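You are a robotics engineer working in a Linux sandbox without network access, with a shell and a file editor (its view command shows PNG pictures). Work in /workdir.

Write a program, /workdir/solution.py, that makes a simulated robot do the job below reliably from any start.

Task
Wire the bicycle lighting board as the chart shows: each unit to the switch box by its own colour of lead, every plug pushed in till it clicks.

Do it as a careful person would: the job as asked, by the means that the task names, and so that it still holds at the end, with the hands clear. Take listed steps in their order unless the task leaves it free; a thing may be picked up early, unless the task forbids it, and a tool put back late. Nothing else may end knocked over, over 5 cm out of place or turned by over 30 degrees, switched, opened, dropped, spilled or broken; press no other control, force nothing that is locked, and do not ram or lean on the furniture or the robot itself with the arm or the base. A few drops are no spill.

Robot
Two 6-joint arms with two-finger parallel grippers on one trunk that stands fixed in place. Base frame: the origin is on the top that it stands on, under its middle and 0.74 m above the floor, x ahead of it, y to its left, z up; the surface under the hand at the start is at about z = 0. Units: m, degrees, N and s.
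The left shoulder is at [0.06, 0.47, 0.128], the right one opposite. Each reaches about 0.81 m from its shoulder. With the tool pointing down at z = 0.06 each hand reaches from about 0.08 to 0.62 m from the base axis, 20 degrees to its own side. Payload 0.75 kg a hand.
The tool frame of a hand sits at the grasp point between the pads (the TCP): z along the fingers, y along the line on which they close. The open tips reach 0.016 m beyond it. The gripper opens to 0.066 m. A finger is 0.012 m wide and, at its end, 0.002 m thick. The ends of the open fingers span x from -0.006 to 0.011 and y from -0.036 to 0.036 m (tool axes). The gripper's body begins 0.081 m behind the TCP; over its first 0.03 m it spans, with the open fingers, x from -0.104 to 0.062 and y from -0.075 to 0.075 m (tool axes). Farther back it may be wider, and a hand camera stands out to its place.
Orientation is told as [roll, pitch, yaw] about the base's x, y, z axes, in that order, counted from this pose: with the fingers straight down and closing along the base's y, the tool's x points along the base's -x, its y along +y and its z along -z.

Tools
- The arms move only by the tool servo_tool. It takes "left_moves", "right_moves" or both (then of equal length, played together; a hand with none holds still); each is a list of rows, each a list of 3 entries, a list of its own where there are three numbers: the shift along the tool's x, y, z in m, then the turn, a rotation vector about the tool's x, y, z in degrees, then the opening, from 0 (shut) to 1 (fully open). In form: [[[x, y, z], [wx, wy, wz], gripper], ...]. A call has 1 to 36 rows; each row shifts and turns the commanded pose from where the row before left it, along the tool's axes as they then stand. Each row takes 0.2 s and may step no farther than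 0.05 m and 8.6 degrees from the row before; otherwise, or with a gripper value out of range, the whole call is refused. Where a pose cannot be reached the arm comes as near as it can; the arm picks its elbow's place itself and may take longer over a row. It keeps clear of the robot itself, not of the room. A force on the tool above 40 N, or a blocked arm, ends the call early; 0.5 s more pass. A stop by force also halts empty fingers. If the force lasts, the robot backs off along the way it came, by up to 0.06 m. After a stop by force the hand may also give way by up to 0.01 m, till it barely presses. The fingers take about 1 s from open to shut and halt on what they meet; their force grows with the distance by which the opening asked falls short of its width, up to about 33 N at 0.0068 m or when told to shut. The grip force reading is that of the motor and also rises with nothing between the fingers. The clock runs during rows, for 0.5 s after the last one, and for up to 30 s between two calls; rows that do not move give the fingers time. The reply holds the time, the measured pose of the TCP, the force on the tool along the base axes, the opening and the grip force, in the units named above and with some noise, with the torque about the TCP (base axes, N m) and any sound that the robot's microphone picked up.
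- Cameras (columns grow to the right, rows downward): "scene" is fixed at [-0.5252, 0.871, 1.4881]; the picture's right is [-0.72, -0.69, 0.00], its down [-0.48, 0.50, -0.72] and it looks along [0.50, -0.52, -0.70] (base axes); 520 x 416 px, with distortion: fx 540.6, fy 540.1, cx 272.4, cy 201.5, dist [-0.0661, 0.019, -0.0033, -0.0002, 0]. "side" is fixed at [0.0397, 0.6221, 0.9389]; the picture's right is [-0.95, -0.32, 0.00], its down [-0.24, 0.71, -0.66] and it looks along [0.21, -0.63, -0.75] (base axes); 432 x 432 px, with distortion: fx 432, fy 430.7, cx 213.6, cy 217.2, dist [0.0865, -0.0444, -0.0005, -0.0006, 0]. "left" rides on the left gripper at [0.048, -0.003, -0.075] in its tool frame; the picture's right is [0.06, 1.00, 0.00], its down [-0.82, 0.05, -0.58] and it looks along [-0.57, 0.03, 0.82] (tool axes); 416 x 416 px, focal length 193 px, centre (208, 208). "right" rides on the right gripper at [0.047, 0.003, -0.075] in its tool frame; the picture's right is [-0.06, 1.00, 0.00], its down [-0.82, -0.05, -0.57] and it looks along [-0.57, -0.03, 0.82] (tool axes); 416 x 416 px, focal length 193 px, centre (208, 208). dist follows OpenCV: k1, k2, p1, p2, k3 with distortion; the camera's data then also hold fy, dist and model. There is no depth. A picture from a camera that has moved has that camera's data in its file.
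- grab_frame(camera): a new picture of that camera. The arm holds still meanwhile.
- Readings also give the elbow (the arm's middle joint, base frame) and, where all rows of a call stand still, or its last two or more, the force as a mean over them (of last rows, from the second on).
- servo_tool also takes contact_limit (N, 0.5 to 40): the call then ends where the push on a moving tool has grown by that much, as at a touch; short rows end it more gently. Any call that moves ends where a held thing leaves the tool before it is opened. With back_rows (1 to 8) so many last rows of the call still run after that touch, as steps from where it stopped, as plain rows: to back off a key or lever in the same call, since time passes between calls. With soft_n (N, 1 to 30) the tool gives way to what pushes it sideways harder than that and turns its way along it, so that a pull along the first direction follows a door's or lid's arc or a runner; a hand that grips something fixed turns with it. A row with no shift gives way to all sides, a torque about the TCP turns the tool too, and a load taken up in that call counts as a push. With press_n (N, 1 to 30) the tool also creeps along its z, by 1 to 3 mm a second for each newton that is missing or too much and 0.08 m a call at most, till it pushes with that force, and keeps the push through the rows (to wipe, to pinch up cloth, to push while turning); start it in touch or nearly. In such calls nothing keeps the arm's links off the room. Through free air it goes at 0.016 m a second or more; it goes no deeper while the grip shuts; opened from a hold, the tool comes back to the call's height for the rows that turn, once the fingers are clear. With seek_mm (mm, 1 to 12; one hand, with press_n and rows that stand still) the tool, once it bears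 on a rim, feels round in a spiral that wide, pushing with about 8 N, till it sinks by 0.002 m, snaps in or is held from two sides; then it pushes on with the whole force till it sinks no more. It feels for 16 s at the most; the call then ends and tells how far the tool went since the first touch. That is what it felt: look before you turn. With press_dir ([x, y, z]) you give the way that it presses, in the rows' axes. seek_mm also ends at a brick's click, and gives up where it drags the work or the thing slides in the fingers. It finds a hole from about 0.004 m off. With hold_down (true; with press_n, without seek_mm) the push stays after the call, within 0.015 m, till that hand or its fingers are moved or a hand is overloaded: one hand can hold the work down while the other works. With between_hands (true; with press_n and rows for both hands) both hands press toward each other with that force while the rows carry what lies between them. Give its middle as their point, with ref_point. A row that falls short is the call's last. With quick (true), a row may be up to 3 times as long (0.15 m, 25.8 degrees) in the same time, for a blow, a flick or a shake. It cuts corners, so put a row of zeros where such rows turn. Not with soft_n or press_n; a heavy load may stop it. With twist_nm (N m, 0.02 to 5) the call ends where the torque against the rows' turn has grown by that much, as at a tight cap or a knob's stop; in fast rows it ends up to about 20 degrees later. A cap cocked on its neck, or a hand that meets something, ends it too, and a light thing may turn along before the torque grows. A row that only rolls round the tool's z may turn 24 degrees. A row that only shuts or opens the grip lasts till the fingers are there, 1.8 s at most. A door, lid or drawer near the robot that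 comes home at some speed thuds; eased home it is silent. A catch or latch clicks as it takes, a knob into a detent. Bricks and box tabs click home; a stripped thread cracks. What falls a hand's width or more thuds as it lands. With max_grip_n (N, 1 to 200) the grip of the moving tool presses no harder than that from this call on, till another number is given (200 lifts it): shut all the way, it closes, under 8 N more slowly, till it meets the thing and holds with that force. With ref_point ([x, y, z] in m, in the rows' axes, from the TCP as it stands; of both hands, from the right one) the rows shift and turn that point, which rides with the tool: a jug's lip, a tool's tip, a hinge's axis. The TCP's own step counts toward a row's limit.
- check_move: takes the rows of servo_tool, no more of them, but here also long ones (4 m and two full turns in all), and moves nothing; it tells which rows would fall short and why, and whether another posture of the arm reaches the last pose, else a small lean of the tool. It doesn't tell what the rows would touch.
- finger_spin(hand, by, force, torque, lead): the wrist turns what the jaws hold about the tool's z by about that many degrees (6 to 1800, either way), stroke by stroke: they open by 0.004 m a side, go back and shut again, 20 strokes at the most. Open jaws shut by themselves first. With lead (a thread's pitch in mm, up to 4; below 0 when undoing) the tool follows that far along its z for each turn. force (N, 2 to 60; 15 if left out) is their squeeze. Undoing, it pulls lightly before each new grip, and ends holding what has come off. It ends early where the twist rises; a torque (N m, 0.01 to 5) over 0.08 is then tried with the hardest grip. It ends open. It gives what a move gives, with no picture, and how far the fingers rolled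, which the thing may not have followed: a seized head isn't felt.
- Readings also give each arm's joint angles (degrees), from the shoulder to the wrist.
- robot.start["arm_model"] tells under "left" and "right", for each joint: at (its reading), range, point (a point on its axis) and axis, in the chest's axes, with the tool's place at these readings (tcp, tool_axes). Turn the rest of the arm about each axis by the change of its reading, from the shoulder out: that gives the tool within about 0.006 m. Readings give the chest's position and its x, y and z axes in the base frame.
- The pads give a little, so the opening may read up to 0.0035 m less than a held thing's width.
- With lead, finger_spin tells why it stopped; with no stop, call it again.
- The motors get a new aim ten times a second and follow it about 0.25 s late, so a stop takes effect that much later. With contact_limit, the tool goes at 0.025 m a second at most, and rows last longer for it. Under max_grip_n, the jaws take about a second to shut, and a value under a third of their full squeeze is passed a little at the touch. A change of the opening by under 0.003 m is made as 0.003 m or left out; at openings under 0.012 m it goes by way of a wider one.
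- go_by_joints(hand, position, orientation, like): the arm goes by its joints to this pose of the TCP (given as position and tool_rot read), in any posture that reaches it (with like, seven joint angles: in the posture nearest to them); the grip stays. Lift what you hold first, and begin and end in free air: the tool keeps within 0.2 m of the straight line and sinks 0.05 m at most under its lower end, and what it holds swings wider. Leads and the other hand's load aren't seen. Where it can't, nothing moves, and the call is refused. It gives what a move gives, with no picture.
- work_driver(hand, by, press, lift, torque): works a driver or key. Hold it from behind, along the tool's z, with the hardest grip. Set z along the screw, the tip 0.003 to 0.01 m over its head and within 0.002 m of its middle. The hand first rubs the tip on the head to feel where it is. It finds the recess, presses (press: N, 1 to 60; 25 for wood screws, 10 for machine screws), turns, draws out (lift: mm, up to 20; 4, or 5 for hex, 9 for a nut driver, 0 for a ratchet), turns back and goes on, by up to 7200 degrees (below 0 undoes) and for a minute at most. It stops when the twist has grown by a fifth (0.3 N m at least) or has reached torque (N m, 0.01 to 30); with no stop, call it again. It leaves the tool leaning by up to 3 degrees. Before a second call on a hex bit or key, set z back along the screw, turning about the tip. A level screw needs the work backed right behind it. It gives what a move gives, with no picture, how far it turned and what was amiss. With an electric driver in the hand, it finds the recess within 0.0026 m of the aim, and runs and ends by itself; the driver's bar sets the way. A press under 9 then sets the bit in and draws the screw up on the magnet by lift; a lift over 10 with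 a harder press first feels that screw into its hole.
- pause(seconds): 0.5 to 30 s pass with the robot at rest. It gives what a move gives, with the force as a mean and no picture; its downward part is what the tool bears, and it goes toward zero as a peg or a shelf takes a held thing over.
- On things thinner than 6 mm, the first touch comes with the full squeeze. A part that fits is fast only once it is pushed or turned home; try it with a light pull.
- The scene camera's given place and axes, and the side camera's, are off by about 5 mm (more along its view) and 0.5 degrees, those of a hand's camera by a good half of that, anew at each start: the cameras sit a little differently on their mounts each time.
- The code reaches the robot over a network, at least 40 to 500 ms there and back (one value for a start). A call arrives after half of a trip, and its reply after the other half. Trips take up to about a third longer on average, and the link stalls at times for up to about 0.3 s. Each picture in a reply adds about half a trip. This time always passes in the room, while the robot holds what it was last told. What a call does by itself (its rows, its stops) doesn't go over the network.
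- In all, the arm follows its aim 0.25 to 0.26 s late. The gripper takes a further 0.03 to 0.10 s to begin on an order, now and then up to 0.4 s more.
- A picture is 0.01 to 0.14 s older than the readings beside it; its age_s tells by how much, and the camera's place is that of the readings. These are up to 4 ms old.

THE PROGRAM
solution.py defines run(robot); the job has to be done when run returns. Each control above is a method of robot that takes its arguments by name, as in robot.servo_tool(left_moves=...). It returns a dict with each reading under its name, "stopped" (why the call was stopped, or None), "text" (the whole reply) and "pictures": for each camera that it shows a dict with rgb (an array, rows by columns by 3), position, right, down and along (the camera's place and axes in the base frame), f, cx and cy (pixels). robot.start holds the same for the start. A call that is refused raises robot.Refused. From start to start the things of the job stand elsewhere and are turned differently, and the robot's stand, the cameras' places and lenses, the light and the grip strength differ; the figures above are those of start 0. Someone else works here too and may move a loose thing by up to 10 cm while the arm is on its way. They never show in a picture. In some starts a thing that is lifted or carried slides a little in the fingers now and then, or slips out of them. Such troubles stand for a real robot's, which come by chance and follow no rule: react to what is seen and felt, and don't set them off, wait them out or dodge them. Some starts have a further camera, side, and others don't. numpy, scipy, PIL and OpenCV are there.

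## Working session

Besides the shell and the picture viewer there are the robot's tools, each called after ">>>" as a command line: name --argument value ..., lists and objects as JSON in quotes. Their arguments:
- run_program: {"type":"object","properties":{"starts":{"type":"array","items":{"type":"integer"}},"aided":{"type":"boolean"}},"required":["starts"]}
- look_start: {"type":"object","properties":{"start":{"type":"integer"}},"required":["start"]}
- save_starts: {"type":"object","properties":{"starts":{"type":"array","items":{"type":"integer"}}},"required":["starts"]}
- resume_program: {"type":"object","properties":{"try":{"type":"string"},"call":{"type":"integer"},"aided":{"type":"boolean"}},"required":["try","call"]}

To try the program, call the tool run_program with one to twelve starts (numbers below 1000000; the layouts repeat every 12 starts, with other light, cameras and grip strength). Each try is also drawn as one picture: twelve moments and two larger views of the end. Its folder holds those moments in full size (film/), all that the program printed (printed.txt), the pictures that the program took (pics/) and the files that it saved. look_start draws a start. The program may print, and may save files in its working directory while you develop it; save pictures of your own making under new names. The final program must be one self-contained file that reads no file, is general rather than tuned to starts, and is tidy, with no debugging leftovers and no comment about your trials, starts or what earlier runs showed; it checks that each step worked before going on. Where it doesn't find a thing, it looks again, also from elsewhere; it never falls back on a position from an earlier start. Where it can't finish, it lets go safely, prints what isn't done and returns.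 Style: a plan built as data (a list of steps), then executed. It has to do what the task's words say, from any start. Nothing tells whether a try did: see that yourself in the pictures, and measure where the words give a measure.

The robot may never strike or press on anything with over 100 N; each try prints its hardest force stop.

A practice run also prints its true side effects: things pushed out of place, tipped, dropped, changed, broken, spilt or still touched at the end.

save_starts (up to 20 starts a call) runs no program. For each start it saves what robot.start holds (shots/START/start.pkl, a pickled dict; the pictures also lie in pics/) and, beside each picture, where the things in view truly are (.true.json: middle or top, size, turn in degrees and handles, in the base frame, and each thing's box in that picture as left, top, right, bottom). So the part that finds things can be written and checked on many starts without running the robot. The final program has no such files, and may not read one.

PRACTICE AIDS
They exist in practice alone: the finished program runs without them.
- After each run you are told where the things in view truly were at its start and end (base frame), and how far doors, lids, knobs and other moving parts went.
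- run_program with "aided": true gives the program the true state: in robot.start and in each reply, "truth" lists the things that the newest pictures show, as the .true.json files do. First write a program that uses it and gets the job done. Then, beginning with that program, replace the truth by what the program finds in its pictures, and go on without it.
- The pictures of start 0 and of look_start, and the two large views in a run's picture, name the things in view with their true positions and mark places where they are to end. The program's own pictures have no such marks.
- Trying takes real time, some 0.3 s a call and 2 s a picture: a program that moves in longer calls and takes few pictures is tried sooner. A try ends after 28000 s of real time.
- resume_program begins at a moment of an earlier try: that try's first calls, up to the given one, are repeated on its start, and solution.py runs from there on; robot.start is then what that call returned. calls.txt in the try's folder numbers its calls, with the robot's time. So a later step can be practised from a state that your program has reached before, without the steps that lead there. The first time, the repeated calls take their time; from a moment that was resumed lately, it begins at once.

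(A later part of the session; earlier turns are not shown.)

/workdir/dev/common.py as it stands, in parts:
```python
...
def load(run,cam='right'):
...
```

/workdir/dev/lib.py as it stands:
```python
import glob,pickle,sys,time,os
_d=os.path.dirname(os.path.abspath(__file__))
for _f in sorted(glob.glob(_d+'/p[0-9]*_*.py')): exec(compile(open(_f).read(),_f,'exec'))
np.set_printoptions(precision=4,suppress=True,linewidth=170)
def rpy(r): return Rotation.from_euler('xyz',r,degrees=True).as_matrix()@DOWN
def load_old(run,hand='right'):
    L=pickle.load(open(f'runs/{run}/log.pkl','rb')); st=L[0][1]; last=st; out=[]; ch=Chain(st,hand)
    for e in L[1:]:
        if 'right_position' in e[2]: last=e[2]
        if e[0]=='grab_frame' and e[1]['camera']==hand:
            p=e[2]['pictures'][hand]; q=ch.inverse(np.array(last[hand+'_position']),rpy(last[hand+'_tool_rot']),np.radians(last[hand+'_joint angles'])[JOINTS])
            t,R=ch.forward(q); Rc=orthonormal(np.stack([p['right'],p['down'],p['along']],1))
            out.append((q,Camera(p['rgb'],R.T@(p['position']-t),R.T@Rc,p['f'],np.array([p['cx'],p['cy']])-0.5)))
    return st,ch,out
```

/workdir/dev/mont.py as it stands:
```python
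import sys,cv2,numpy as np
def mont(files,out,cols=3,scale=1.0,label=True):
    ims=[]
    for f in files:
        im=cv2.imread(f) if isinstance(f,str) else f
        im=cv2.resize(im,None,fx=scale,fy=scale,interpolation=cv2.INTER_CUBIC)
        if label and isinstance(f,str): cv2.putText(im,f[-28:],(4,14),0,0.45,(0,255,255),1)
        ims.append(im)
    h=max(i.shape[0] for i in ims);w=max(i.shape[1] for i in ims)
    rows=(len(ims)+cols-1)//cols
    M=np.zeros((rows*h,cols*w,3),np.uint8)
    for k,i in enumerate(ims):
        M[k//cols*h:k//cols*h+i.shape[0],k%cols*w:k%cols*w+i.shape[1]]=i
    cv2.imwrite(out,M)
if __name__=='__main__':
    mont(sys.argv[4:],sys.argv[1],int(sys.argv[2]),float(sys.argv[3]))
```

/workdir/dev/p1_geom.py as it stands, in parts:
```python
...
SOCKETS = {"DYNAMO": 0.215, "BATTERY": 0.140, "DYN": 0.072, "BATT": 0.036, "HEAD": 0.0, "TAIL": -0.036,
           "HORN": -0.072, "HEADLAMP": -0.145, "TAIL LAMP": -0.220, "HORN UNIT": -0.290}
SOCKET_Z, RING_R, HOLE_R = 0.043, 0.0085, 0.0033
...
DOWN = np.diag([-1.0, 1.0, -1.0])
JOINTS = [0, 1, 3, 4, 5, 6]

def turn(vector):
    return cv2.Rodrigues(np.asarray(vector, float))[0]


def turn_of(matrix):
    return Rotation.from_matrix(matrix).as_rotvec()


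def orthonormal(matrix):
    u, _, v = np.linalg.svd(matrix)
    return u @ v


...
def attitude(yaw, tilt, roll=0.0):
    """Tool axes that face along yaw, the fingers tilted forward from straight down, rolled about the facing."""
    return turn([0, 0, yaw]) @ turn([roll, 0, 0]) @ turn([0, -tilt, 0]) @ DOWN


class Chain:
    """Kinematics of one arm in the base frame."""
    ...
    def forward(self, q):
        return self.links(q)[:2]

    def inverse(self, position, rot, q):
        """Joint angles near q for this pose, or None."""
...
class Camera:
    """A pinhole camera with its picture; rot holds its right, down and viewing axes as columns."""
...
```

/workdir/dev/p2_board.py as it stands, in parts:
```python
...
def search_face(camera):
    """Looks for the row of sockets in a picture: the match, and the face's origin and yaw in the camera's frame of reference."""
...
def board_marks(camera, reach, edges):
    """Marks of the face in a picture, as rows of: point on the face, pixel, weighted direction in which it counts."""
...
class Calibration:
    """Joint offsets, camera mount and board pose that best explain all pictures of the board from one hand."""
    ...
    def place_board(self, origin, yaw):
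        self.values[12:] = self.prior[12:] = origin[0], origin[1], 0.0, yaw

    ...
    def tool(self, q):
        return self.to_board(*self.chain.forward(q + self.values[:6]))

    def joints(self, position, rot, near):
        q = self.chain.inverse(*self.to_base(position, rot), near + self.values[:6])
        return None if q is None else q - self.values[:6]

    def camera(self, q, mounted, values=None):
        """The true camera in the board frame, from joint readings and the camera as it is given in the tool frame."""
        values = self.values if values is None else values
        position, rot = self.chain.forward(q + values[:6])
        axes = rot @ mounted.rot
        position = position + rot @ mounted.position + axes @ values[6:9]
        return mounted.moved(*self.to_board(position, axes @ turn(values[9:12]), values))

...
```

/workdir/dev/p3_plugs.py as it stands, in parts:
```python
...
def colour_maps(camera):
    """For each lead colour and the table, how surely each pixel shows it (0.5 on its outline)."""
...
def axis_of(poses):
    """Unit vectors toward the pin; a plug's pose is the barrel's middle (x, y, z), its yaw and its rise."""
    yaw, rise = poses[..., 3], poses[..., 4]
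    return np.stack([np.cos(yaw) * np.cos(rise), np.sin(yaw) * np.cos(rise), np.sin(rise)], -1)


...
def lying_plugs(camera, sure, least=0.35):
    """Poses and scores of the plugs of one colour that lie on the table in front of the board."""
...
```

View /workdir/start0/pics/000_side.png

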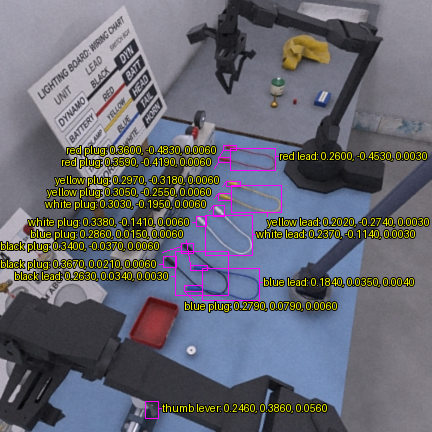

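```bash
cd /workdir && cat > dev/f1.py <<'E'
exec(open('dev/lib.py').read())
run='007_start2'
L=pickle.load(open(f'runs/{run}/log.pkl','rb'))
st=pickle.load(open('shots/2/start.pkl','rb')); ch=Chain(st,'right')
for i,(h,qc,qm,r) in enumerate(L[:40]):
    qj=np.array(r['right_joint angles'])[JOINTS]
    print(i,qj,np.round(np.degrees(qm)-qj,2),np.round((np.array(r['right_position'])-ch.forward(qc)[0])*1e3,1),r['time_s'])
print(L[5][3]['text'])
E
python3 dev/f1.py; cat runs/007_start2/printed.txt | head -60
```

```text
0 [  5.8 -26.5 142.2  -1.8  49.7   6.9] [ 0.05 -0.03 -0.06  0.04  0.    0.04] [-0.3 -0.2  0.1] 2.6
1 [  4.1 -28.4 141.1  -3.8  47.2   5.1] [ 0.04  0.02 -0.06 -0.08  0.05  0.07] [-3.6  0.6 -5.5] 3.8
2 [  4.6 -28.  141.1  -3.3  48.    5.8] [-0.03 -0.   -0.03 -0.01  0.05  0.03] [ 2.6 -2.6  3.4] 4.8
3 [  5.6 -26.9 141.9  -2.2  49.2   6.9] [ 0.01  0.02  0.    0.01  0.03 -0.02] [ 3.  -2.   3.4] 5.7
4 [  6.5 -25.8 142.9  -1.1  50.2   7.8] [ 0.06  0.06  0.   -0.06  0.   -0.01] [ 3.2 -2.   2.7] 6.8
5 [  7.5 -25.3 144.2   0.   51.4   8.7] [-0.06  0.11 -0.06  0.03 -0.03 -0.04] [ 1.7 -2.   2.9] 8.1
6 [  7.7 -25.2 144.5   0.   51.4   9. ] [ 0.01  0.02 -0.09  0.03 -0.   -0.08] [ 1.5 -2.   2.9] 9.1
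7 [  7.9 -25.  144.5   0.3  51.6   8.9] [ 0.03 -0.06 -0.03  0.02 -0.03  0.08] [ 1.9 -1.2  3.4] 10.0
8 [  8.5 -24.7 144.6   0.   51.6   9.8] [-0.03  0.06 -0.05  0.07  0.   -0.13] [ 2.5 -0.8  2.8] 10.9
9 [  8.5 -24.6 144.7   0.   51.6   9.8] [ 0.07 -0.02 -0.09 -0.06  0.04  0.06] [ 2.  -0.8  2.4] 12.7
10 [  8.1 -24.6 144.7  -0.2  51.6   9.5] [ 0.03 -0.05 -0.04 -0.05 -0.05  0.03] [-2.7 -0.7 -1.9] 13.7
11 [  7.1 -25.3 143.8  -0.8  50.6   8.3] [ 0.04  0.04 -0.05  0.03  0.04 -0.06] [-3.9  0.5 -4.1] 14.6
12 [  6.2 -26.2 142.7  -1.9  49.7   7.3] [-0.04  0.08 -0.03  0.04 -0.01  0.04] [-3.5  0.5 -4.5] 15.6
13 [  5.  -27.  141.6  -2.6  48.6   5.9] [-0.01 -0.02  0.04 -0.03  0.05 -0.  ] [-3.1  0.5 -5. ] 16.5
14 [  4.1 -28.4 140.9  -4.2  47.5   5.3] [ 0.05  0.07 -0.04 -0.01  0.1  -0.01] [-3.7 -0.3 -5. ] 17.4
15 [  3.9 -28.5 140.7  -4.3  47.2   5. ] [ 0.02 -0.03 -0.01  0.04 -0.03  0.03] [-2.6 -0.3 -4.4] 18.4
16 [  3.7 -28.6 140.4  -4.3  47.2   4.8] [ 0.13  0.07 -0.06 -0.15  0.02  0.18] [-2.2 -0.1 -4.1] 19.4
17 [  3.5 -28.7 140.3  -4.4  46.8   4.5] [ 0.05  0.03  0.02 -0.05  0.07  0.14] [-2.2 -0.3 -4.7] 20.3
18 [  3.5 -28.7 140.3  -4.5  46.8   4.6] [ 0.01 -0.   -0.02  0.12  0.02 -0.14] [-1.9 -0.3 -4.3] 22.1
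19 [  5.8 -27.  141.9  -2.3  49.5   6.9] [ 0.01 -0.01 -0.08  0.    0.04  0.05] [ 2.4 -1.5  4.1] 23.2
20 [ 32.1  -2.  119.3 -10.5  50.7  37.9] [ 0.05  0.04 -0.03  0.01  0.09 -0.04] [-1.7 -3.3 -1. ] 25.4
21 [ 30.5  -2.9 117.3 -12.7  49.3  36.4] [ 0.03 -0.07 -0.06  0.01  0.01  0.01] [-3.8 -2.4 -7.9] 26.5
22 [ 31.3  -3.2 117.8 -12.1  49.3  37.3] [-0.    0.05 -0.1   0.03  0.09 -0.05] [ 2.5 -1.2  4. ] 27.5
23 [ 32.2  -2.  118.5 -11.   50.6  38. ] [-0.03  0.01 -0.   -0.02 -0.03  0.  ] [ 3.4 -1.5  3.8] 28.4
24 [ 33.1  -1.1 119.7  -9.9  51.5  39. ] [ 0.07 -0.04 -0.   -0.06 -0.06  0.06] [ 2.9 -1.5  3.5] 29.4
25 [ 34.3  -0.2 120.7  -9.2  52.7  40.2] [-0.    0.06 -0.08 -0.08  0.06  0.02] [ 2.8 -1.9  3.8] 30.3
26 [ 34.3  -0.1 121.   -8.8  52.7  40.5] [ 0.02  0.04 -0.03 -0.02  0.09 -0.01] [ 2.  -2.3  3.1] 31.2
27 [ 34.6   0.1 121.2  -8.8  52.7  40.8] [-0.02 -0.02 -0.01 -0.03 -0.02 -0.01] [ 2.3 -1.7  2.9] 32.2
28 [ 34.7   0.3 121.4  -8.3  52.7  40.6] [ 0.01 -0.04  0.01 -0.   -0.01  0.03] [ 1.7 -1.   2.3] 33.1
29 [ 34.7   0.3 121.4  -8.2  52.8  40.6] [ 0.07  0.04 -0.03 -0.13  0.    0.1 ] [ 1.4 -0.9  2. ] 34.9
30 [ 34.2   0.4 121.2  -8.4  52.7  39.9] [ 0.05  0.01 -0.06  0.01  0.15  0.02] [-1.9 -2.5 -2.4] 35.8
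31 [ 33.3   0.1 120.6  -9.5  51.5  39.3] [ 0.01  0.04 -0.05  0.01  0.07 -0.07] [-3.7 -3.4 -8.9] 36.8
32 [ 32.7  -0.6 119.2 -10.9  50.9  38.8] [ 0.07 -0.02 -0.03 -0.11  0.04  0.15] [-3.2 -1.4 -8.7] 37.7
33 [ 31.5  -1.6 118.2 -11.4  49.9  37.5] [ 0.01 -0.04 -0.06 -0.03  0.04 -0.06] [-3.  -1.3 -9. ] 38.7
34 [ 30.5  -3.  117.3 -12.6  49.   36.4] [ 0.04  0.   -0.04 -0.03  0.04 -0.02] [-3.3 -1.7 -7.6] 39.9
35 [ 30.3  -3.  116.8 -12.7  48.8  35.9] [-0.04 -0.02  0.01  0.05  0.02  0.05] [-1.5 -1.3 -6.7] 40.8
36 [ 29.9  -3.  116.5 -12.7  48.8  35.5] [ 0.01 -0.07  0.04  0.04 -0.01 -0.02] [-0.9 -2.1 -7. ] 41.8
37 [ 29.9  -3.3 116.5 -13.3  48.5  36. ] [ 0.01  0.01 -0.02  0.08  0.04 -0.01] [-0.8 -2.1 -6.7] 42.7
38 [ 29.9  -3.3 116.5 -13.3  48.4  36. ] [ 0.04 -0.03 -0.02 -0.01  0.11  0.07] [-0.7 -2.  -6.3] 44.4
39 [ 32.2  -2.2 118.8 -11.1  50.3  38.2] [ 0.02  0.    0.05  0.04  0.02 -0.01] [ 2.4 -1.8  3.4] 45.6
time_s: 8.1
left_position: [0.3009, 0.4703, 0.3247]
left_tool_rot: [-0.1, 0.7, 0.0]
left_wrist_force: [-0.6, -0.1, 0.4]
left_ft_torque: [0.05, 0.05, 0.02]
left_grip_width: 0.066
left_grasp_force: 0.0
left_joint angles: [-0.1, -19.1, 0.0, 90.9, 0.1, 108.9, -0.2]
left_elbow: [0.018, 0.4701, 0.4309]
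right_position: [0.2804, -0.4412, 0.0826]
right_tool_rot: [1.5, -9.6, -1.4]
right_wrist_force: [1.0, -0.4, 0.6]
right_ft_torque: [0.11, -0.11, -0.01]
right_grip_width: 0.066
right_grasp_force: 0.0
right_joint angles: [7.5, -25.3, 0.0, 144.2, 0.0, 51.4, 8.7]
right_elbow: [-0.014, -0.48, 0.4249]
right joints allow a turn about the tool's z of: [160.0, -180.0]
chest position: [-0.0, -0.0, 0.1279]
chest axes: [[1.0, 0.0, 0.0], [0.0, 1.0, 0.0], [0.0, 0.0, 1.0]]
time_s: 192.9
left_position: [0.3012, 0.3992, 0.2475]
left_tool_rot: [0.5, -14.7, 0.0]
left_wrist_force: [2.8, -0.3, 0.1]
left_ft_torque: [0.02, -0.25, 0.02]
left_grip_width: 0.066
left_grasp_force: 0.0
left_joint angles: [20.9, -29.4, 0.0, 115.2, -5.7, 80.6, 21.2]
left_elbow: [-0.029, 0.5039, 0.4189]
right_position: [0.1999, -0.2214, 0.0499]
right_tool_rot: [-0.2, -14.7, -0.4]
right_wrist_force: [0.1, 0.1, 3.2]
right_ft_torque: [-0.1, 0.06, -0.09]
right_grip_width: 0.066
right_grasp_force: 0.1
right_joint angles: [70.3, -5.2, 0.0, 134.2, -18.9, 47.8, 83.0]
right_elbow: [0.0713, -0.4399, 0.4321]
chest position: [-0.0, -0.0, 0.1279]
chest axes: [[1.0, 0.0, 0.0], [0.0, 1.0, 0.0], [0.0, 0.0, 1.0]]
zero [0.1999, -0.2209, 0.049] [-0.2, -14.8, -0.3] [1.5, 1.2, 2.8] None cmd [ 0.2  -0.22  0.05] 193.8
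touch [0.1993, -0.2215, 0.0192] [-0.1, -15.0, -0.1] [0.7, 0.3, 0.6] stopped in row 2 (right hand): the force on the tool changed by as much as was asked; the commanded pose now lies on the row's line, as far along as the tool got cmd [ 0.2  -0.22 -0.01] 196.2
time_s: 196.2
left_position: [0.3012, 0.3996, 0.2476]
left_tool_rot: [0.5, -14.7, 0.0]
left_wrist_force: [1.8, -1.2, 0.9]
left_ft_torque: [0.13, 0.12, 0.02]
left_grip_width: 0.066
left_grasp_force: 0.0
left_joint angles: [20.8, -29.4, 0.0, 115.2, -5.7, 80.7, 21.1]
left_elbow: [-0.029, 0.5039, 0.4189]
right_position: [0.1993, -0.2215, 0.0192]
right_tool_rot: [-0.1, -15.0, -0.1]
right_wrist_force: [0.7, 0.3, 0.6]
right_ft_torque: [0.15, 0.03, -0.02]
right_grip_width: 0.066
right_grasp_force: 0.1
right_joint angles: [70.6, -0.6, 0.0, 136.8, -21.8, 41.0, 86.8]
right_elbow: [0.079, -0.417, 0.4291]
right joints allow a turn about the tool's z of: [90.0, -260.0]
chest position: [-0.0, -0.0, 0.1279]
chest axes: [[1.0, 0.0, 0.0], [0.0, 1.0, 0.0], [0.0, 0.0, 1.0]]
stopped in row 2 (right hand): the force on the tool changed by as much as was asked; the commanded pose now lies on the row's line, as far along as the tool got
zero [0.1987, -0.2232, 0.0195] [-0.7, -14.8, -0.1] [-0.8, -1.7, -1.2] None cmd [ 0.2  -0.22 -0.01] 197.7
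up [0.1984, -0.2252, 0.0547] [-1.7, -14.5, 0.2] [0.6, -0.6, -5.1] None cmd [ 0.2  -0.22  0.03] 199.3
```

```bash
cd /workdir && ls shots/0 shots/0/pics && python3 -c "
import json,glob
seen={}
for f in glob.glob('shots/0/pics/*.true.json'):
    d=json.load(open(f))
    for t in (d['things'] if isinstance(d,dict) and 'things' in d else d):
        k=(t['name'],str(t.get('centre',t.get('top'))))
        seen[k]={a:b for a,b in t.items() if a not in('box','box_px')}
for k,v in sorted(seen.items()): print(str(v)[:260])
"; cat dev/base.py
```

```text
shots/0:
pics
start.pkl

shots/0/pics:
000_left.json
000_left.png
000_left.true.json
000_right.json
000_right.png
000_right.true.json
000_scene.json
000_scene.png
000_scene.true.json
000_side.json
000_side.png
000_side.true.json
{'name': 'black lead', 'centre': [0.263, 0.034, 0.003], 'corners': [[0.201, 0.038, 0.002], [0.321, -0.028, 0.006], [0.348, 0.03, 0.006], [0.217, 0.075, 0.002]], 'top_z': 0.006}
{'name': 'black plug', 'centre': [0.34, -0.037, 0.006], 'size': [0.012, 0.012, 0.046], 'yaw': 65.0, 'tilt': 90, 'foot_top_z': [0.0, 0.012]}
{'name': 'black plug', 'centre': [0.367, 0.021, 0.006], 'size': [0.012, 0.012, 0.046], 'yaw': 65.0, 'tilt': 90, 'foot_top_z': [0.0, 0.012]}
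{'name': 'blue lead', 'centre': [0.184, 0.035, 0.004], 'corners': [[0.127, 0.054, 0.002], [0.133, 0.004, 0.002], [0.266, 0.012, 0.006], [0.258, 0.076, 0.007]], 'top_z': 0.007}
{'name': 'blue plug', 'centre': [0.279, 0.079, 0.006], 'size': [0.012, 0.012, 0.046], 'yaw': 98.0, 'tilt': 89, 'foot_top_z': [0.0, 0.013]}
{'name': 'blue plug', 'centre': [0.286, 0.015, 0.006], 'size': [0.012, 0.012, 0.046], 'yaw': 98.0, 'tilt': 89, 'foot_top_z': [0.0, 0.013]}
{'name': 'red lead', 'centre': [0.26, -0.453, 0.003], 'corners': [[0.201, -0.431, 0.002], [0.208, -0.477, 0.002], [0.339, -0.483, 0.006], [0.338, -0.419, 0.006]], 'top_z': 0.006}
{'name': 'red plug', 'centre': [0.359, -0.419, 0.006], 'size': [0.012, 0.012, 0.046], 'yaw': 91.0, 'tilt': 90, 'foot_top_z': [0.0, 0.012]}
{'name': 'red plug', 'centre': [0.36, -0.483, 0.006], 'size': [0.012, 0.012, 0.046], 'yaw': 91.0, 'tilt': 90, 'foot_top_z': [0.0, 0.012]}
{'name': 'thumb lever', 'centre': [0.246, 0.386, 0.056], 'moves': 'turns', 'axis': [0.0, 0.0, -1.0], 'pivot': [0.258, 0.379, 0.056], 'now': -0.0, 'shut_open': [0.0, 24.0]}
{'name': 'white lead', 'centre': [0.237, -0.114, 0.003], 'corners': [[0.177, -0.102, 0.002], [0.286, -0.184, 0.006], [0.321, -0.13, 0.006], [0.198, -0.067, 0.002]], 'top_z': 0.006}
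{'name': 'white plug', 'centre': [0.303, -0.195, 0.006], 'size': [0.012, 0.012, 0.046], 'yaw': 57.0, 'tilt': 90, 'foot_top_z': [0.0, 0.012]}
{'name': 'white plug', 'centre': [0.338, -0.141, 0.006], 'size': [0.012, 0.012, 0.046], 'yaw': 57.0, 'tilt': 90, 'foot_top_z': [0.0, 0.012]}
{'name': 'yellow lead', 'centre': [0.202, -0.274, 0.003], 'corners': [[0.144, -0.293, 0.002], [0.276, -0.315, 0.006], [0.284, -0.252, 0.006], [0.146, -0.249, 0.002]], 'top_z': 0.006}
{'name': 'yellow plug', 'centre': [0.297, -0.318, 0.006], 'size': [0.012, 0.012, 0.046], 'yaw': 83.0, 'tilt': 90, 'foot_top_z': [0.0, 0.012]}
{'name': 'yellow plug', 'centre': [0.305, -0.255, 0.006], 'size': [0.012, 0.012, 0.046], 'yaw': 83.0, 'tilt': 90, 'foot_top_z': [0.0, 0.012]}
import numpy as np, pickle, time, cv2
from scipy.spatial.transform import Rotation as Rot
R0=np.diag([-1.,1,-1])
def rpy(r): return Rot.from_euler('xyz',r,degrees=True).as_matrix()@R0
def torpy(R): return Rot.from_matrix(R@R0).as_euler('xyz',degrees=True)
LOG=[]
class Bot:
    def __init__(s,robot):
        s.r=robot; s.last=robot.start; s.g={'left':1.,'right':1.}
        LOG.append(('start',robot.start))
    def call(s,name,**k):
        t=time.time()
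        r=getattr(s.r,name)(**k)
        LOG.append((name,k,r))
        if 'right_position' in r: s.last=r
        return r
    def pose(s,h): return np.array(s.last[h+'_position']),rpy(s.last[h+'_tool_rot'])
    def rows(s,p0,Ra,p1,Rb,g,step=0.03,ang=6,hold=0):
        rv=Rot.from_matrix(Ra.T@Rb).as_rotvec()
        n=int(max(1,np.ceil(np.linalg.norm(p1-p0)/step),np.ceil(np.degrees(np.linalg.norm(rv))/ang)))
        out=[]
        for i in range(n):
            Ri=Ra@Rot.from_rotvec(rv*i/n).as_matrix()
            out.append([(Ri.T@(p1-p0)/n).tolist(),(np.degrees(rv)/n).tolist(),g])
        return out+[[[0,0,0],[0,0,0],g]]*hold
    def go(s,h,p,o,g=None,step=0.03,hold=2,**k):
        if g is not None: s.g[h]=g
        p0,Ra=s.pose(h)
        r=s.call('servo_tool',**{h+'_moves':s.rows(p0,Ra,np.array(p,float),rpy(o),s.g[h],step,hold=hold)},**k)
        print('go',h,np.round(p,4),o,'->',r[h+'_position'],r[h+'_tool_rot'],'F',r[h+'_wrist_force'],'w',r[h+'_grip_width'],r['stopped'],list(r.get('pictures',{})),r['time_s'])
        return r
    def grab(s,c): return s.call('grab_frame',camera=c)
    def save(s): pickle.dump(LOG,open('log.pkl','wb'))
```

View /workdir/start0/pics/000_scene.png

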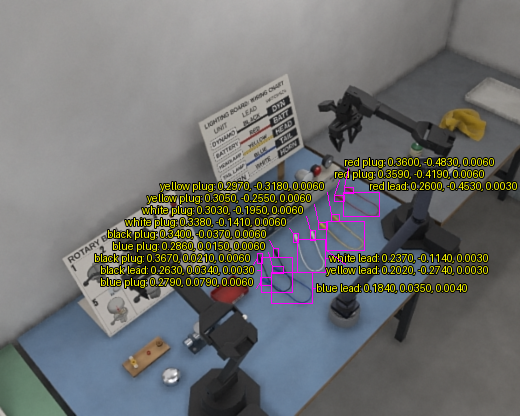

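```bash
cd /workdir && ls runs/004_start1/pics | head -5; ls runs/004_start1/pics | wc -l; python3 dev/mont.py dev/a.png 3 1 $(ls runs/004_start1/pics/*right.png | awk 'NR%6==2' | head -6); cat dev/t3.py | head -60
```

```text
000_left.json
000_left.png
000_right.json
000_right.png
000_scene.json
92
from lib import *
import json
D={}
for d in sorted(glob.glob('shots/*')):
    im=cv2.imread(d+'/pics/000_right.png')[...,::-1].astype(np.float32); T=json.load(open(d+'/pics/000_right.true.json'))['things']
    b=cv2.GaussianBlur(im,(0,0),0.7)
    for t in T:
        if 'plug' in t['name'] and 'box' in t:
            l,tp,r,bt=t['box']
            if l<5 or r>410 or tp<5 or bt>160: continue
            u,v=(l+r)//2,(tp+bt)//2
            bg=np.median(im[max(v-25,0):v+15,max(u-25,0):u+25].reshape(-1,3),0)
            p=b[v-3:v+4,u-3:u+4].reshape(-1,3); dd=np.abs(np.log(p/bg)).sum(1); f=p[np.argsort(-dd)[4:12]].mean(0)
            D.setdefault(t['name'],[]).append(np.r_[f/bg,bg,int(d.split('/')[1])])
for k,v in D.items():
    v=np.array(v); print(k,len(v)); L=np.log(v[:,:3]); F=np.c_[v[:,:3],L[:,1],L[:,0]-L[:,1],L[:,2]-L[:,1]]
    for p in (0,5,50,95,100): print('   ',p,np.percentile(F,p,axis=0).round(2))
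    print('   43',F[v[:,-1]==43].round(2),v[v[:,-1]==43][:,3:6])
print(np.percentile(np.concatenate([np.array(v)[:,3:6] for v in D.values()]),[0,50,100],axis=0))
```

View /workdir/dev/a.png

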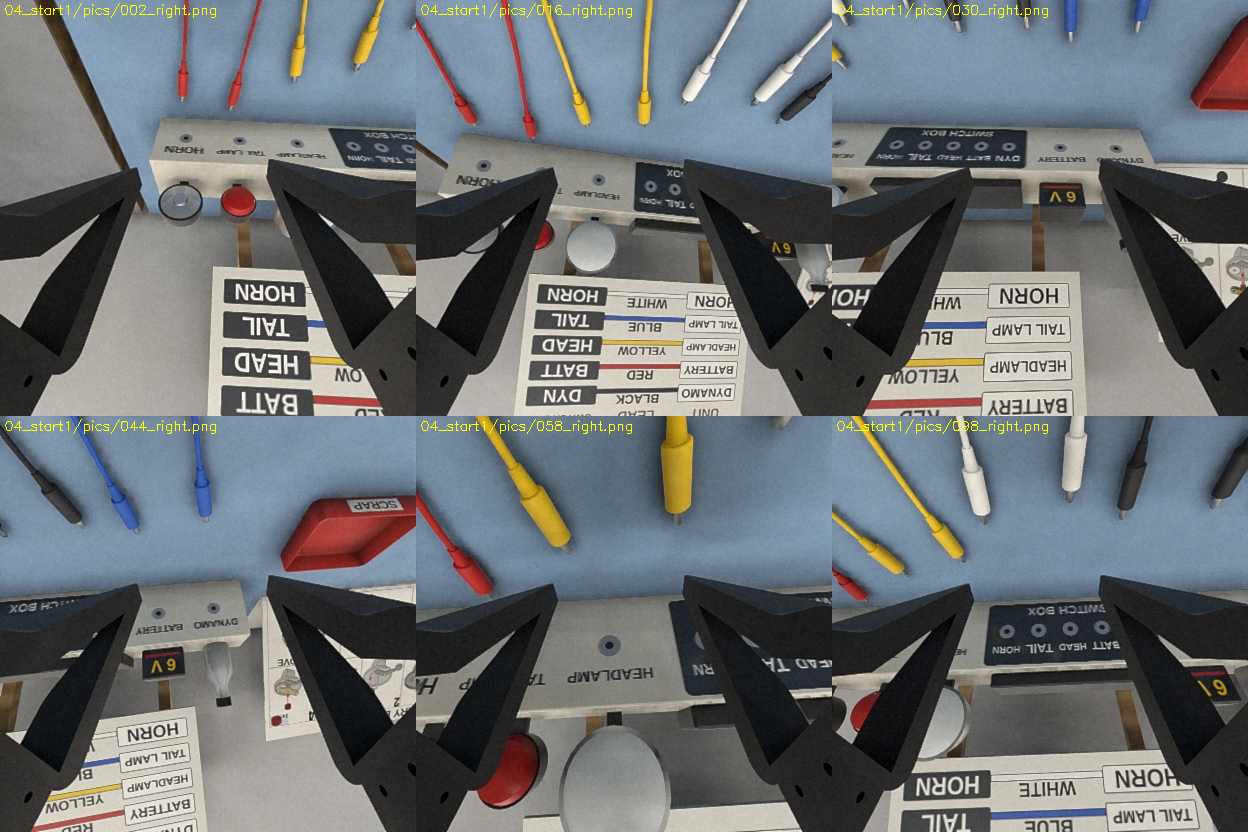

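```bash
cd /workdir && cat > dev/f1.py <<'E'
exec(open('dev/lib.py').read())
for run in ('007_start2','007_start7'):
    L=pickle.load(open(f'runs/{run}/log.pkl','rb'))
    i=0
    while i+19<len(L):
        h=L[i][0]
        e=np.degrees([l[1]-l[2] for l in L[i:i+20]])
        up=e[3:8].mean(0); dn=e[12:17].mean(0)
        print(run,h,np.round(np.array(L[i][3][h+'_position']),2),'half',np.round((up-dn)/2,2),'mid',np.round((up+dn)/2,2))
        i+=20
        if i in(100,): i+=1
E
python3 dev/f1.py; python3 - <<'E'
import pickle
s=pickle.load(open('/workdir/shots/2/start.pkl','rb'))
p=s['pictures']['right']; print({k:v for k,v in p.items() if k!='rgb'}); print([k for k in s]); print(s['arm_model']['right'])
E
```

```text
007_start2 right [ 0.3  -0.45  0.1 ] half [0.27 0.44 0.33 0.05 0.15 0.22] mid [ 0.24  0.09 -0.18 -0.02  0.07  0.19]
007_start2 right [ 0.38 -0.3   0.1 ] half [0.13 0.68 0.18 0.24 0.22 0.06] mid [ 0.01 -0.23 -0.11  0.54 -0.12 -0.28]
007_start2 right [ 0.2  -0.2   0.06] half [0.23 0.43 0.33 0.09 0.27 0.2 ] mid [ 0.   -0.46 -0.48  0.98  0.04 -0.59]
007_start2 right [ 0.38 -0.15  0.1 ] half [0.09 0.85 0.14 0.2  0.29 0.11] mid [-0.02 -0.77 -0.1   0.61 -0.16 -0.25]
007_start2 right [ 0.36 -0.03  0.1 ] half [0.11 0.83 0.25 0.18 0.21 0.13] mid [-0.02 -0.82 -0.49  0.67 -0.1  -0.23]
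007_start2 left [0.2  0.21 0.06] half [0.06 0.6  0.37 0.13 0.19 0.09] mid [ 0.01 -0.48 -0.16  0.62 -0.27 -0.3 ]
007_start2 left [0.38 0.16 0.1 ] half [0.21 0.73 0.32 0.08 0.28 0.3 ] mid [-0.09 -0.74 -0.18  0.58 -0.19 -0.28]
007_start2 left [0.36 0.03 0.09] half [0.03 0.93 0.04 0.15 0.32 0.02] mid [-0.13 -1.01 -0.3   0.56 -0.13 -0.17]
007_start7 right [ 0.3  -0.45  0.1 ] half [0.11 0.48 0.34 0.24 0.3  0.04] mid [-0.15 -0.16 -0.14 -0.35 -0.04  0.03]
007_start7 right [ 0.38 -0.3   0.1 ] half [0.15 0.64 0.28 0.18 0.38 0.13] mid [-0.05 -0.5  -0.01 -0.12 -0.12  0.04]
007_start7 right [ 0.2  -0.2   0.06] half [0.13 0.54 0.3  0.15 0.24 0.08] mid [-0.12 -0.37  0.02  0.34 -0.12 -0.35]
007_start7 right [ 0.38 -0.15  0.1 ] half [0.15 0.71 0.31 0.17 0.29 0.11] mid [-0.09 -0.75  0.1   0.05 -0.3  -0.16]
007_start7 right [ 0.36 -0.03  0.1 ] half [ 0.07  0.94  0.16  0.21  0.21 -0.03] mid [-0.03 -0.93  0.22  0.13 -0.26 -0.05]
007_start7 left [0.2  0.21 0.06] half [0.23 0.54 0.27 0.19 0.36 0.1 ] mid [ 0.05 -0.41 -0.31  0.77 -0.12 -0.22]
007_start7 left [0.38 0.15 0.1 ] half [0.13 0.76 0.26 0.22 0.25 0.07] mid [-0.05 -0.61 -0.22  0.48 -0.16 -0.13]
007_start7 left [0.36 0.03 0.1 ] half [0.16 0.91 0.25 0.14 0.25 0.07] mid [-0.17 -0.85 -0.36  0.62 -0.07 -0.07]
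{'position': array([ 0.3114, -0.4771,  0.3937]), 'right': array([0.0605, 0.9981, 0.0024]), 'down': array([ 0.824 , -0.0514,  0.5643]), 'along': array([ 0.5635, -0.0322, -0.8255]), 'f': 192.9, 'cx': 208.0, 'cy': 208.0, 'age_s': 0.088}
['stopped', 'text', 'time_s', 'left_position', 'left_tool_rot', 'left_wrist_force', 'left_ft_torque', 'left_grip_width', 'left_grasp_force', 'left_joint angles', 'left_elbow', 'right_position', 'right_tool_rot', 'right_wrist_force', 'right_ft_torque', 'right_grip_width', 'right_grasp_force', 'right_joint angles', 'right_elbow', 'chest position', 'chest axes', 'pictures', 'arm_model']
{'at': [-1.74, -8.88, 0.0, 82.64, 0.12, 107.0, -1.75], 'range': [[-175.0, 175.0], [-104.0, 70.0], [0.0, 0.0], [2.0, 178.0], [-175.0, 175.0], [-105.0, 126.0], [-175.0, 175.0]], 'point': [[0.06, -0.47, -0.048], [0.06, -0.47, 0.0], [0.06, -0.47, 0.0], [0.0725, -0.4704, 0.3056], [0.2644, -0.4762, 0.3616], [0.3604, -0.4791, 0.3895], [0.359, -0.4789, 0.2848]], 'axis': [[0.0, 0.0, 1.0], [0.0304, 0.9995, 0.0], [0.0, 0.0, 0.0], [0.0304, 0.9995, 0.0], [0.9597, -0.0292, 0.2797], [0.0298, 0.9996, 0.002], [-0.0132, 0.0024, -0.9999]], 'slides': [False, False, False, False, False, False, False], 'tcp': [0.3578, -0.4787, 0.1898], 'tool_axes': [[-0.9999, 0.0, 0.0124], [0.0, 1.0, 0.0024], [-0.0124, 0.0024, -0.9999]]}
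```

```bash
cd /workdir && cat > dev/p4_hand.py <<'E'


class Trouble(Exception):
    """A step did not work out."""


class Hand:
    """One arm with its camera, moved in the board frame."""

    def __init__(self, robot, name):
        self.robot, self.name = robot, name
        self.chain = Chain(robot.start, name)
        self.calibration = Calibration(self.chain)
        self.opening, self.slack = OPEN, np.zeros(6)
        self.take(robot.start)

    def take(self, reply):
        self.reply, self.width = reply, reply[self.name + "_grip_width"]
        rot = Rotation.from_euler("xyz", reply[self.name + "_tool_rot"], degrees=True).as_matrix() @ DOWN
        rough = np.radians(reply[self.name + "_joint angles"])[JOINTS]
        exact = self.chain.inverse(np.array(reply[self.name + "_position"]), rot, rough)
        self.q = rough if exact is None else exact

    def pose(self):
        return self.calibration.tool(self.q)

    def band(self, q):
        """How far the motors' aim may lead each joint before friction lets it follow."""
        reach = np.linalg.norm((self.chain.forward(q)[0] - self.chain.points[1])[:2])
        return np.radians([0.1, 1.4 * max(reach, 0.28), 0.24, 0.12, 0.2, 0.08])

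    def joints_for(self, position, rot, near=None):
        q = self.calibration.joints(position, rot, self.q if near is None else near)
        usable = q is not None and (q > self.chain.limits[:, 0]).all() and (q < self.chain.limits[:, 1]).all()
        return q if usable else None

    def send(self, rows, **options):
        self.take(self.robot.servo_tool(**{self.name + "_moves": rows}, **options))
        return self.reply

    def still(self, count, opening=None, **options):
        self.opening = self.opening if opening is None else opening
        return self.send([[[0, 0, 0], [0, 0, 0], self.opening / OPEN]] * count, **options)

    def move(self, *path, opening=None, pace=0.03, **options):
        """Goes straight through the poses of path, with each joint's aim led by its friction; returns why it stopped, if it did."""
        self.opening = self.opening if opening is None else opening
        (position, rot), q, slack = self.pose(), self.q, self.slack
        aims = [q + slack]
        for end, end_rot in path:
            spin = turn_of(rot.T @ end_rot)
            count = int(max(1, np.ceil(np.linalg.norm(end - position) / pace), np.ceil(np.linalg.norm(spin) / np.radians(5.5))))
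            for share in np.arange(1, count + 1) / count:
                goal = self.joints_for(position + share * (end - position), rot @ turn(share * spin), q)
                if goal is None:
                    raise Trouble(f"a pose is beyond the {self.name} arm's reach")
                q, slack = goal, np.clip(slack + GAIN * (goal - q), -self.band(goal), self.band(goal))
                aims.append(q + slack)
            position, rot = end, end_rot
        poses = [self.chain.forward(aim) for aim in aims]
        rows = [[(r0.T @ (p1 - p0)).tolist(), np.degrees(turn_of(r0.T @ r1)).tolist(), self.opening / OPEN]
                for (p0, r0), (p1, r1) in zip(poses, poses[1:])]
        for first in range(0, len(rows), 36):
            stopped = self.send(rows[first:first + 36], **options)["stopped"]
            if stopped:
                self.slack = np.zeros(6)
                return stopped
        self.slack = np.clip(aims[-1] - self.q, -self.band(self.q), self.band(self.q))
        return None

    def settle(self, spot, rot, point=(0, 0, 0), within=(0.001, 0.001, 0.001), tries=8):
        """Nudges the arm till the given point of the tool lies on spot; tells whether it got there."""
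        for attempt in range(tries + 1):
            position, now = self.pose()
            askew = np.linalg.norm(turn_of(now.T @ rot))
            miss = spot - position - now @ point
            log('settle', attempt, miss * 1e3, np.degrees(turn_of(rot @ now.T)))
            if (abs(miss) < within).all() and askew < np.radians(1.5):
                return True
            if attempt < tries:
                aim = now if askew < np.radians(0.8) else rot
                self.move((spot - aim @ point, aim))
        return False

    def picture(self):
        """A new picture, with its camera given in the tool frame."""
        data = self.robot.grab_frame(camera=self.name)["pictures"][self.name]
        position, rot = self.chain.forward(self.q)
        axes = orthonormal(np.stack([data["right"], data["down"], data["along"]], 1))
        return Camera(data["rgb"], rot.T @ (data["position"] - position), rot.T @ axes, data["f"],
                      np.array([data["cx"], data["cy"]]) - 0.5)

    def look(self):
        """A new picture with its camera in the board frame; what it shows of the board refines the calibration."""
        mounted, calibration = self.picture(), self.calibration
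        rough = len(calibration.shots) < 4
        marks = board_marks(calibration.camera(self.q, mounted), 0.014 if rough else 0.005, not rough)
        if len(marks) >= 4:
            calibration.shots.append((self.q, mounted, marks))
            miss = calibration.fit([8, 3, 1, 0.5] if len(calibration.shots) < 8 else [0.5])
            log('look', len(marks), round(miss, 2), np.degrees(calibration.values[:6]).round(2), (calibration.values[6:9] * 1e3).round(1), calibration.values[12:].round(4))
        return calibration.camera(self.q, mounted)
E
sed -i 's/^JOINTS = \[0, 1, 3, 4, 5, 6\]/JOINTS = [0, 1, 3, 4, 5, 6]\nOPEN = 0.066\nGAIN = 3/' dev/p1_geom.py
cat > dev/devlog.py <<'E'


import pickle, time
np.set_printoptions(precision=3, suppress=True, linewidth=200)
LOGF = []
CALLS = []
NOTES = []
def log(*a):
    LOGF.append(f"[{len(CALLS)}] " + ' '.join(str(x) for x in a))
def note(kind, **k):
    NOTES.append((len(CALLS), kind, k))
class Spy:
    def __init__(s, r): s.r = r; s.start = r.start; s.Refused = r.Refused
    def __getattr__(s, n):
        def f(**k):
            r = getattr(s.r, n)(**k); CALLS.append((n, k, r))
            t = r.get('text', '')
            extra = [l for l in t.split('\n') if l and not l.startswith(('time_s', 'left', 'right', 'chest'))]
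            if n != 'grab_frame' and extra: log('  TEXT', ' | '.join(extra)[:400])
            return r
        return f
def spied(body):
    def run(robot):
        try:
            body(Spy(robot))
        finally:
            open('log.txt', 'w').write('\n'.join(LOGF) + '\n')
            pickle.dump((robot.start, CALLS, NOTES), open('log.pkl', 'wb'))
    return run
E
cat > dev/build.sh <<'E'
#!/bin/bash
# usage: build.sh experiment.py
cd /workdir
cat dev/p[0-9]*_*.py dev/devlog.py $1 > solution.py
echo "run = spied(run)" >> solution.py
python3 -c "import ast;ast.parse(open('solution.py').read())"
E
chmod +x dev/build.sh
cat >> dev/lib.py <<'E'
def log(*a): print(*a)
def note(*a,**k): pass
E
cat > dev/e1.py <<'E'

def P(x, y, z, yaw=0, tilt=15, roll=0):
    return np.array([x, y, z], float), attitude(*np.radians([yaw, tilt, roll]))

def calibrate(hand):
    hand.move(P(0.30, -0.18, 0.2, 0, 25))
    mounted = hand.picture()
    score, origin, yaw = search_face(hand.calibration.camera(hand.q, mounted))
    log('face', score, origin, yaw)
    hand.calibration.place_board(origin, yaw)
    hand.look()
    for view in [(-0.12, -0.03, 0.13, 0, 25), (-0.09, -0.2, 0.11, 20, 20, 10), (-0.07, -0.1, 0.08, 0, 35), (-0.08, 0.09, 0.10, -15, 15, 12),
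                 (-0.06, 0.03, 0.07, 20, 15, -10), (-0.05, -0.05, 0.06, 0, 15), (-0.06, -0.24, 0.07, -20, 12, -10)]:
        hand.move(P(*view))
        hand.look()

def run(robot):
    hand = Hand(robot, 'right')
    calibrate(hand)
    # settle test
    rng = np.random.default_rng(1)
    global GAIN
    for GAIN in (3, 1.5):
        for y in (-0.29, -0.145, 0.0, 0.14):
            p, r = P(-0.07, y, 0.08)
            hand.move((p, r))
            p, r = P(-0.045, y, 0.055)
            hand.move((p, r)); log('GAIN', GAIN, y)
            hand.settle(p, r, within=(0.002, 0.0005, 0.0005))
            p = p + [0.01, 0, 0]
            hand.move((p, r), pace=0.003); log('forward')
            hand.settle(p, r, within=(0.002, 0.0005, 0.0005))
    GAIN = 3
    hand.move(P(-0.12, -0.13, 0.15, 0, 5))
    cam = hand.look()
    plugs = [p for p in lying_plugs(cam, colour_maps(cam)['yellow'], 0.42)]
    log(plugs)
    plug = max(plugs, key=lambda p: p[0][1])[0]
    tilt = np.radians(15)
    for h in (0.06, 0.03):
        rot = attitude(plug[3], tilt)
        hand.move((plug[:3] + [0, 0, h + 0.013], rot), opening=0.03)
        cam = hand.look()
        plugs = lying_plugs(cam, colour_maps(cam)['yellow'], 0.42); log(plugs)
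        plug = min(plugs, key=lambda p: np.linalg.norm(p[0][:2] - plug[:2]))[0]
    rot = attitude(plug[3], tilt)
    point = np.array([0, 0, 0.0125])
    spot = plug[:3] - 0.003 * axis_of(plug)
    hand.settle(spot + [0, 0, 0.016], rot, point, within=(0.0015, 0.0015, 0.003))
    hand.move((spot - rot @ point, rot), pace=0.004)
    hand.settle(spot, rot, point, within=(0.0015, 0.0015, 0.0007), tries=3)
    cam = hand.look(); log(lying_plugs(cam, colour_maps(cam)['yellow'], 0.3))
    r = hand.still(1, 0.0); log('grip', hand.width, r['right_grasp_force'], hand.pose())
    pos, now = hand.pose()
    cam = hand.look(); note('held', cam=cam.__dict__, pose=hand.pose(), plug=plug); log(lying_plugs(cam, colour_maps(cam)['yellow'], 0.3))
    tip = now.T @ (plug[:3] + PLUG_HALF * axis_of(plug) - pos); tip[1] = 0
    log('tip', tip)
    hand.move((pos + [0, 0, 0.05], now), pace=0.015)
    cam = hand.look(); note('held', cam=cam.__dict__, pose=hand.pose()); log('grip', hand.width)
    rot = attitude(0, tilt)
    socket = np.array([0, SOCKETS['HEAD'], SOCKET_Z])
    hand.move((socket + [-0.03, 0, 0.0] - rot @ tip, rot), pace=0.02)
    cam = hand.look(); note('held', cam=cam.__dict__, pose=hand.pose())
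    hand.move((socket + [-0.006, 0, 0.0] - rot @ tip, rot), pace=0.005)
    hand.settle(socket + [-0.005, 0, 0], rot, tip, within=(0.002, 0.0006, 0.0006))
    cam = hand.look(); note('held', cam=cam.__dict__, pose=hand.pose())
    for k in range(14):
        pos, now = hand.pose()
        d = now.T @ [0.003, 0, 0]
        r = hand.send([[d.tolist(), [0, 0, 0], 0], [[0, 0, 0], [0, 0, 0], 0]])
        pos, now = hand.pose()
        log('push', k, (pos + now @ tip - socket) * 1e3, np.degrees(turn_of(now @ rot.T)), r['right_wrist_force'], hand.width)
        if 'click' in r['text'] or r['stopped']: break
    cam = hand.look()
    hand.still(1, 0.024)
    pos, now = hand.pose()
    hand.move((pos + [-0.01, 0, 0.04], now), pace=0.01)
    hand.still(1, OPEN)
    cam = hand.look()
E
dev/build.sh dev/e1.py
```

```text
(no output)
```

>>> run_program --starts '[1]' --aided true

```text
start 1: the program ran to its end; ended at 175 s after 175 calls; force stops 0; side effects: none; picture: runs/008_start1/film.png
truly, at the start (base frame, m): blue lead middle [0.189, -0.001, 0.003]; blue plug middle [0.282, 0.046, 0.006], turned 99.0 degrees; blue plug middle [0.291, -0.018, 0.006], turned 99.0 degrees; black lead middle [0.186, -0.102, 0.003]; black plug middle [0.282, -0.061, 0.006], turned 99.0 degrees; black plug middle [0.287, -0.124, 0.006], turned 94.0 degrees; white lead middle [0.18, -0.195, 0.003]; white plug middle [0.273, -0.164, 0.006], turned 90.0 degrees; white plug middle [0.285, -0.226, 0.006], turned 87.0 degrees; yellow lead middle [0.233, -0.316, 0.003]; yellow plug middle [0.322, -0.261, 0.006], turned 104.0 degrees; yellow plug middle [0.337, -0.323, 0.006], turned 104.0 degrees; red lead middle [0.271, -0.404, 0.003]; red plug middle [0.374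, -0.386, 0.006], turned 82.0 degrees; red plug middle [0.365, -0.449, 0.006], turned 82.0 degrees; thumb lever middle [0.246, 0.386, 0.056], turned to -0.0 degrees (shut 0.0, open 24.0)
truly, at the end (base frame, m): blue lead middle [0.189, -0.001, 0.003]; blue plug middle [0.282, 0.046, 0.006], turned 99.0 degrees; blue plug middle [0.291, -0.018, 0.006], turned 99.0 degrees; black lead middle [0.186, -0.102, 0.003]; black plug middle [0.282, -0.061, 0.006], turned 99.0 degrees; black plug middle [0.287, -0.124, 0.006], turned 94.0 degrees; white lead middle [0.18, -0.195, 0.003]; white plug middle [0.273, -0.164, 0.006], turned 89.0 degrees; white plug middle [0.285, -0.226, 0.006], turned 87.0 degrees; yellow lead middle [0.279, -0.205, 0.007]; yellow plug middle [0.389, -0.139, 0.006], turned 102.0 degrees; yellow plug middle [0.342, -0.32, 0.006], turned 48.0 degrees; red lead middle [0.271, -0.404, 0.003]; red plug middle [0.374, -0.386, 0.006], turned 82.0 degrees; red plug middle [0.365, -0.449, 0.006], turned 82.0 degrees; thumb lever middle [0.246, 0.386, 0.056], turned to -0.0 degrees (shut 0.0, open 24.0)
truly, parts that move: thumb lever turns from 0 (shut) to 24 (open) degrees: -0 at the start, -0 to -0 on the way, -0 at the end
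```

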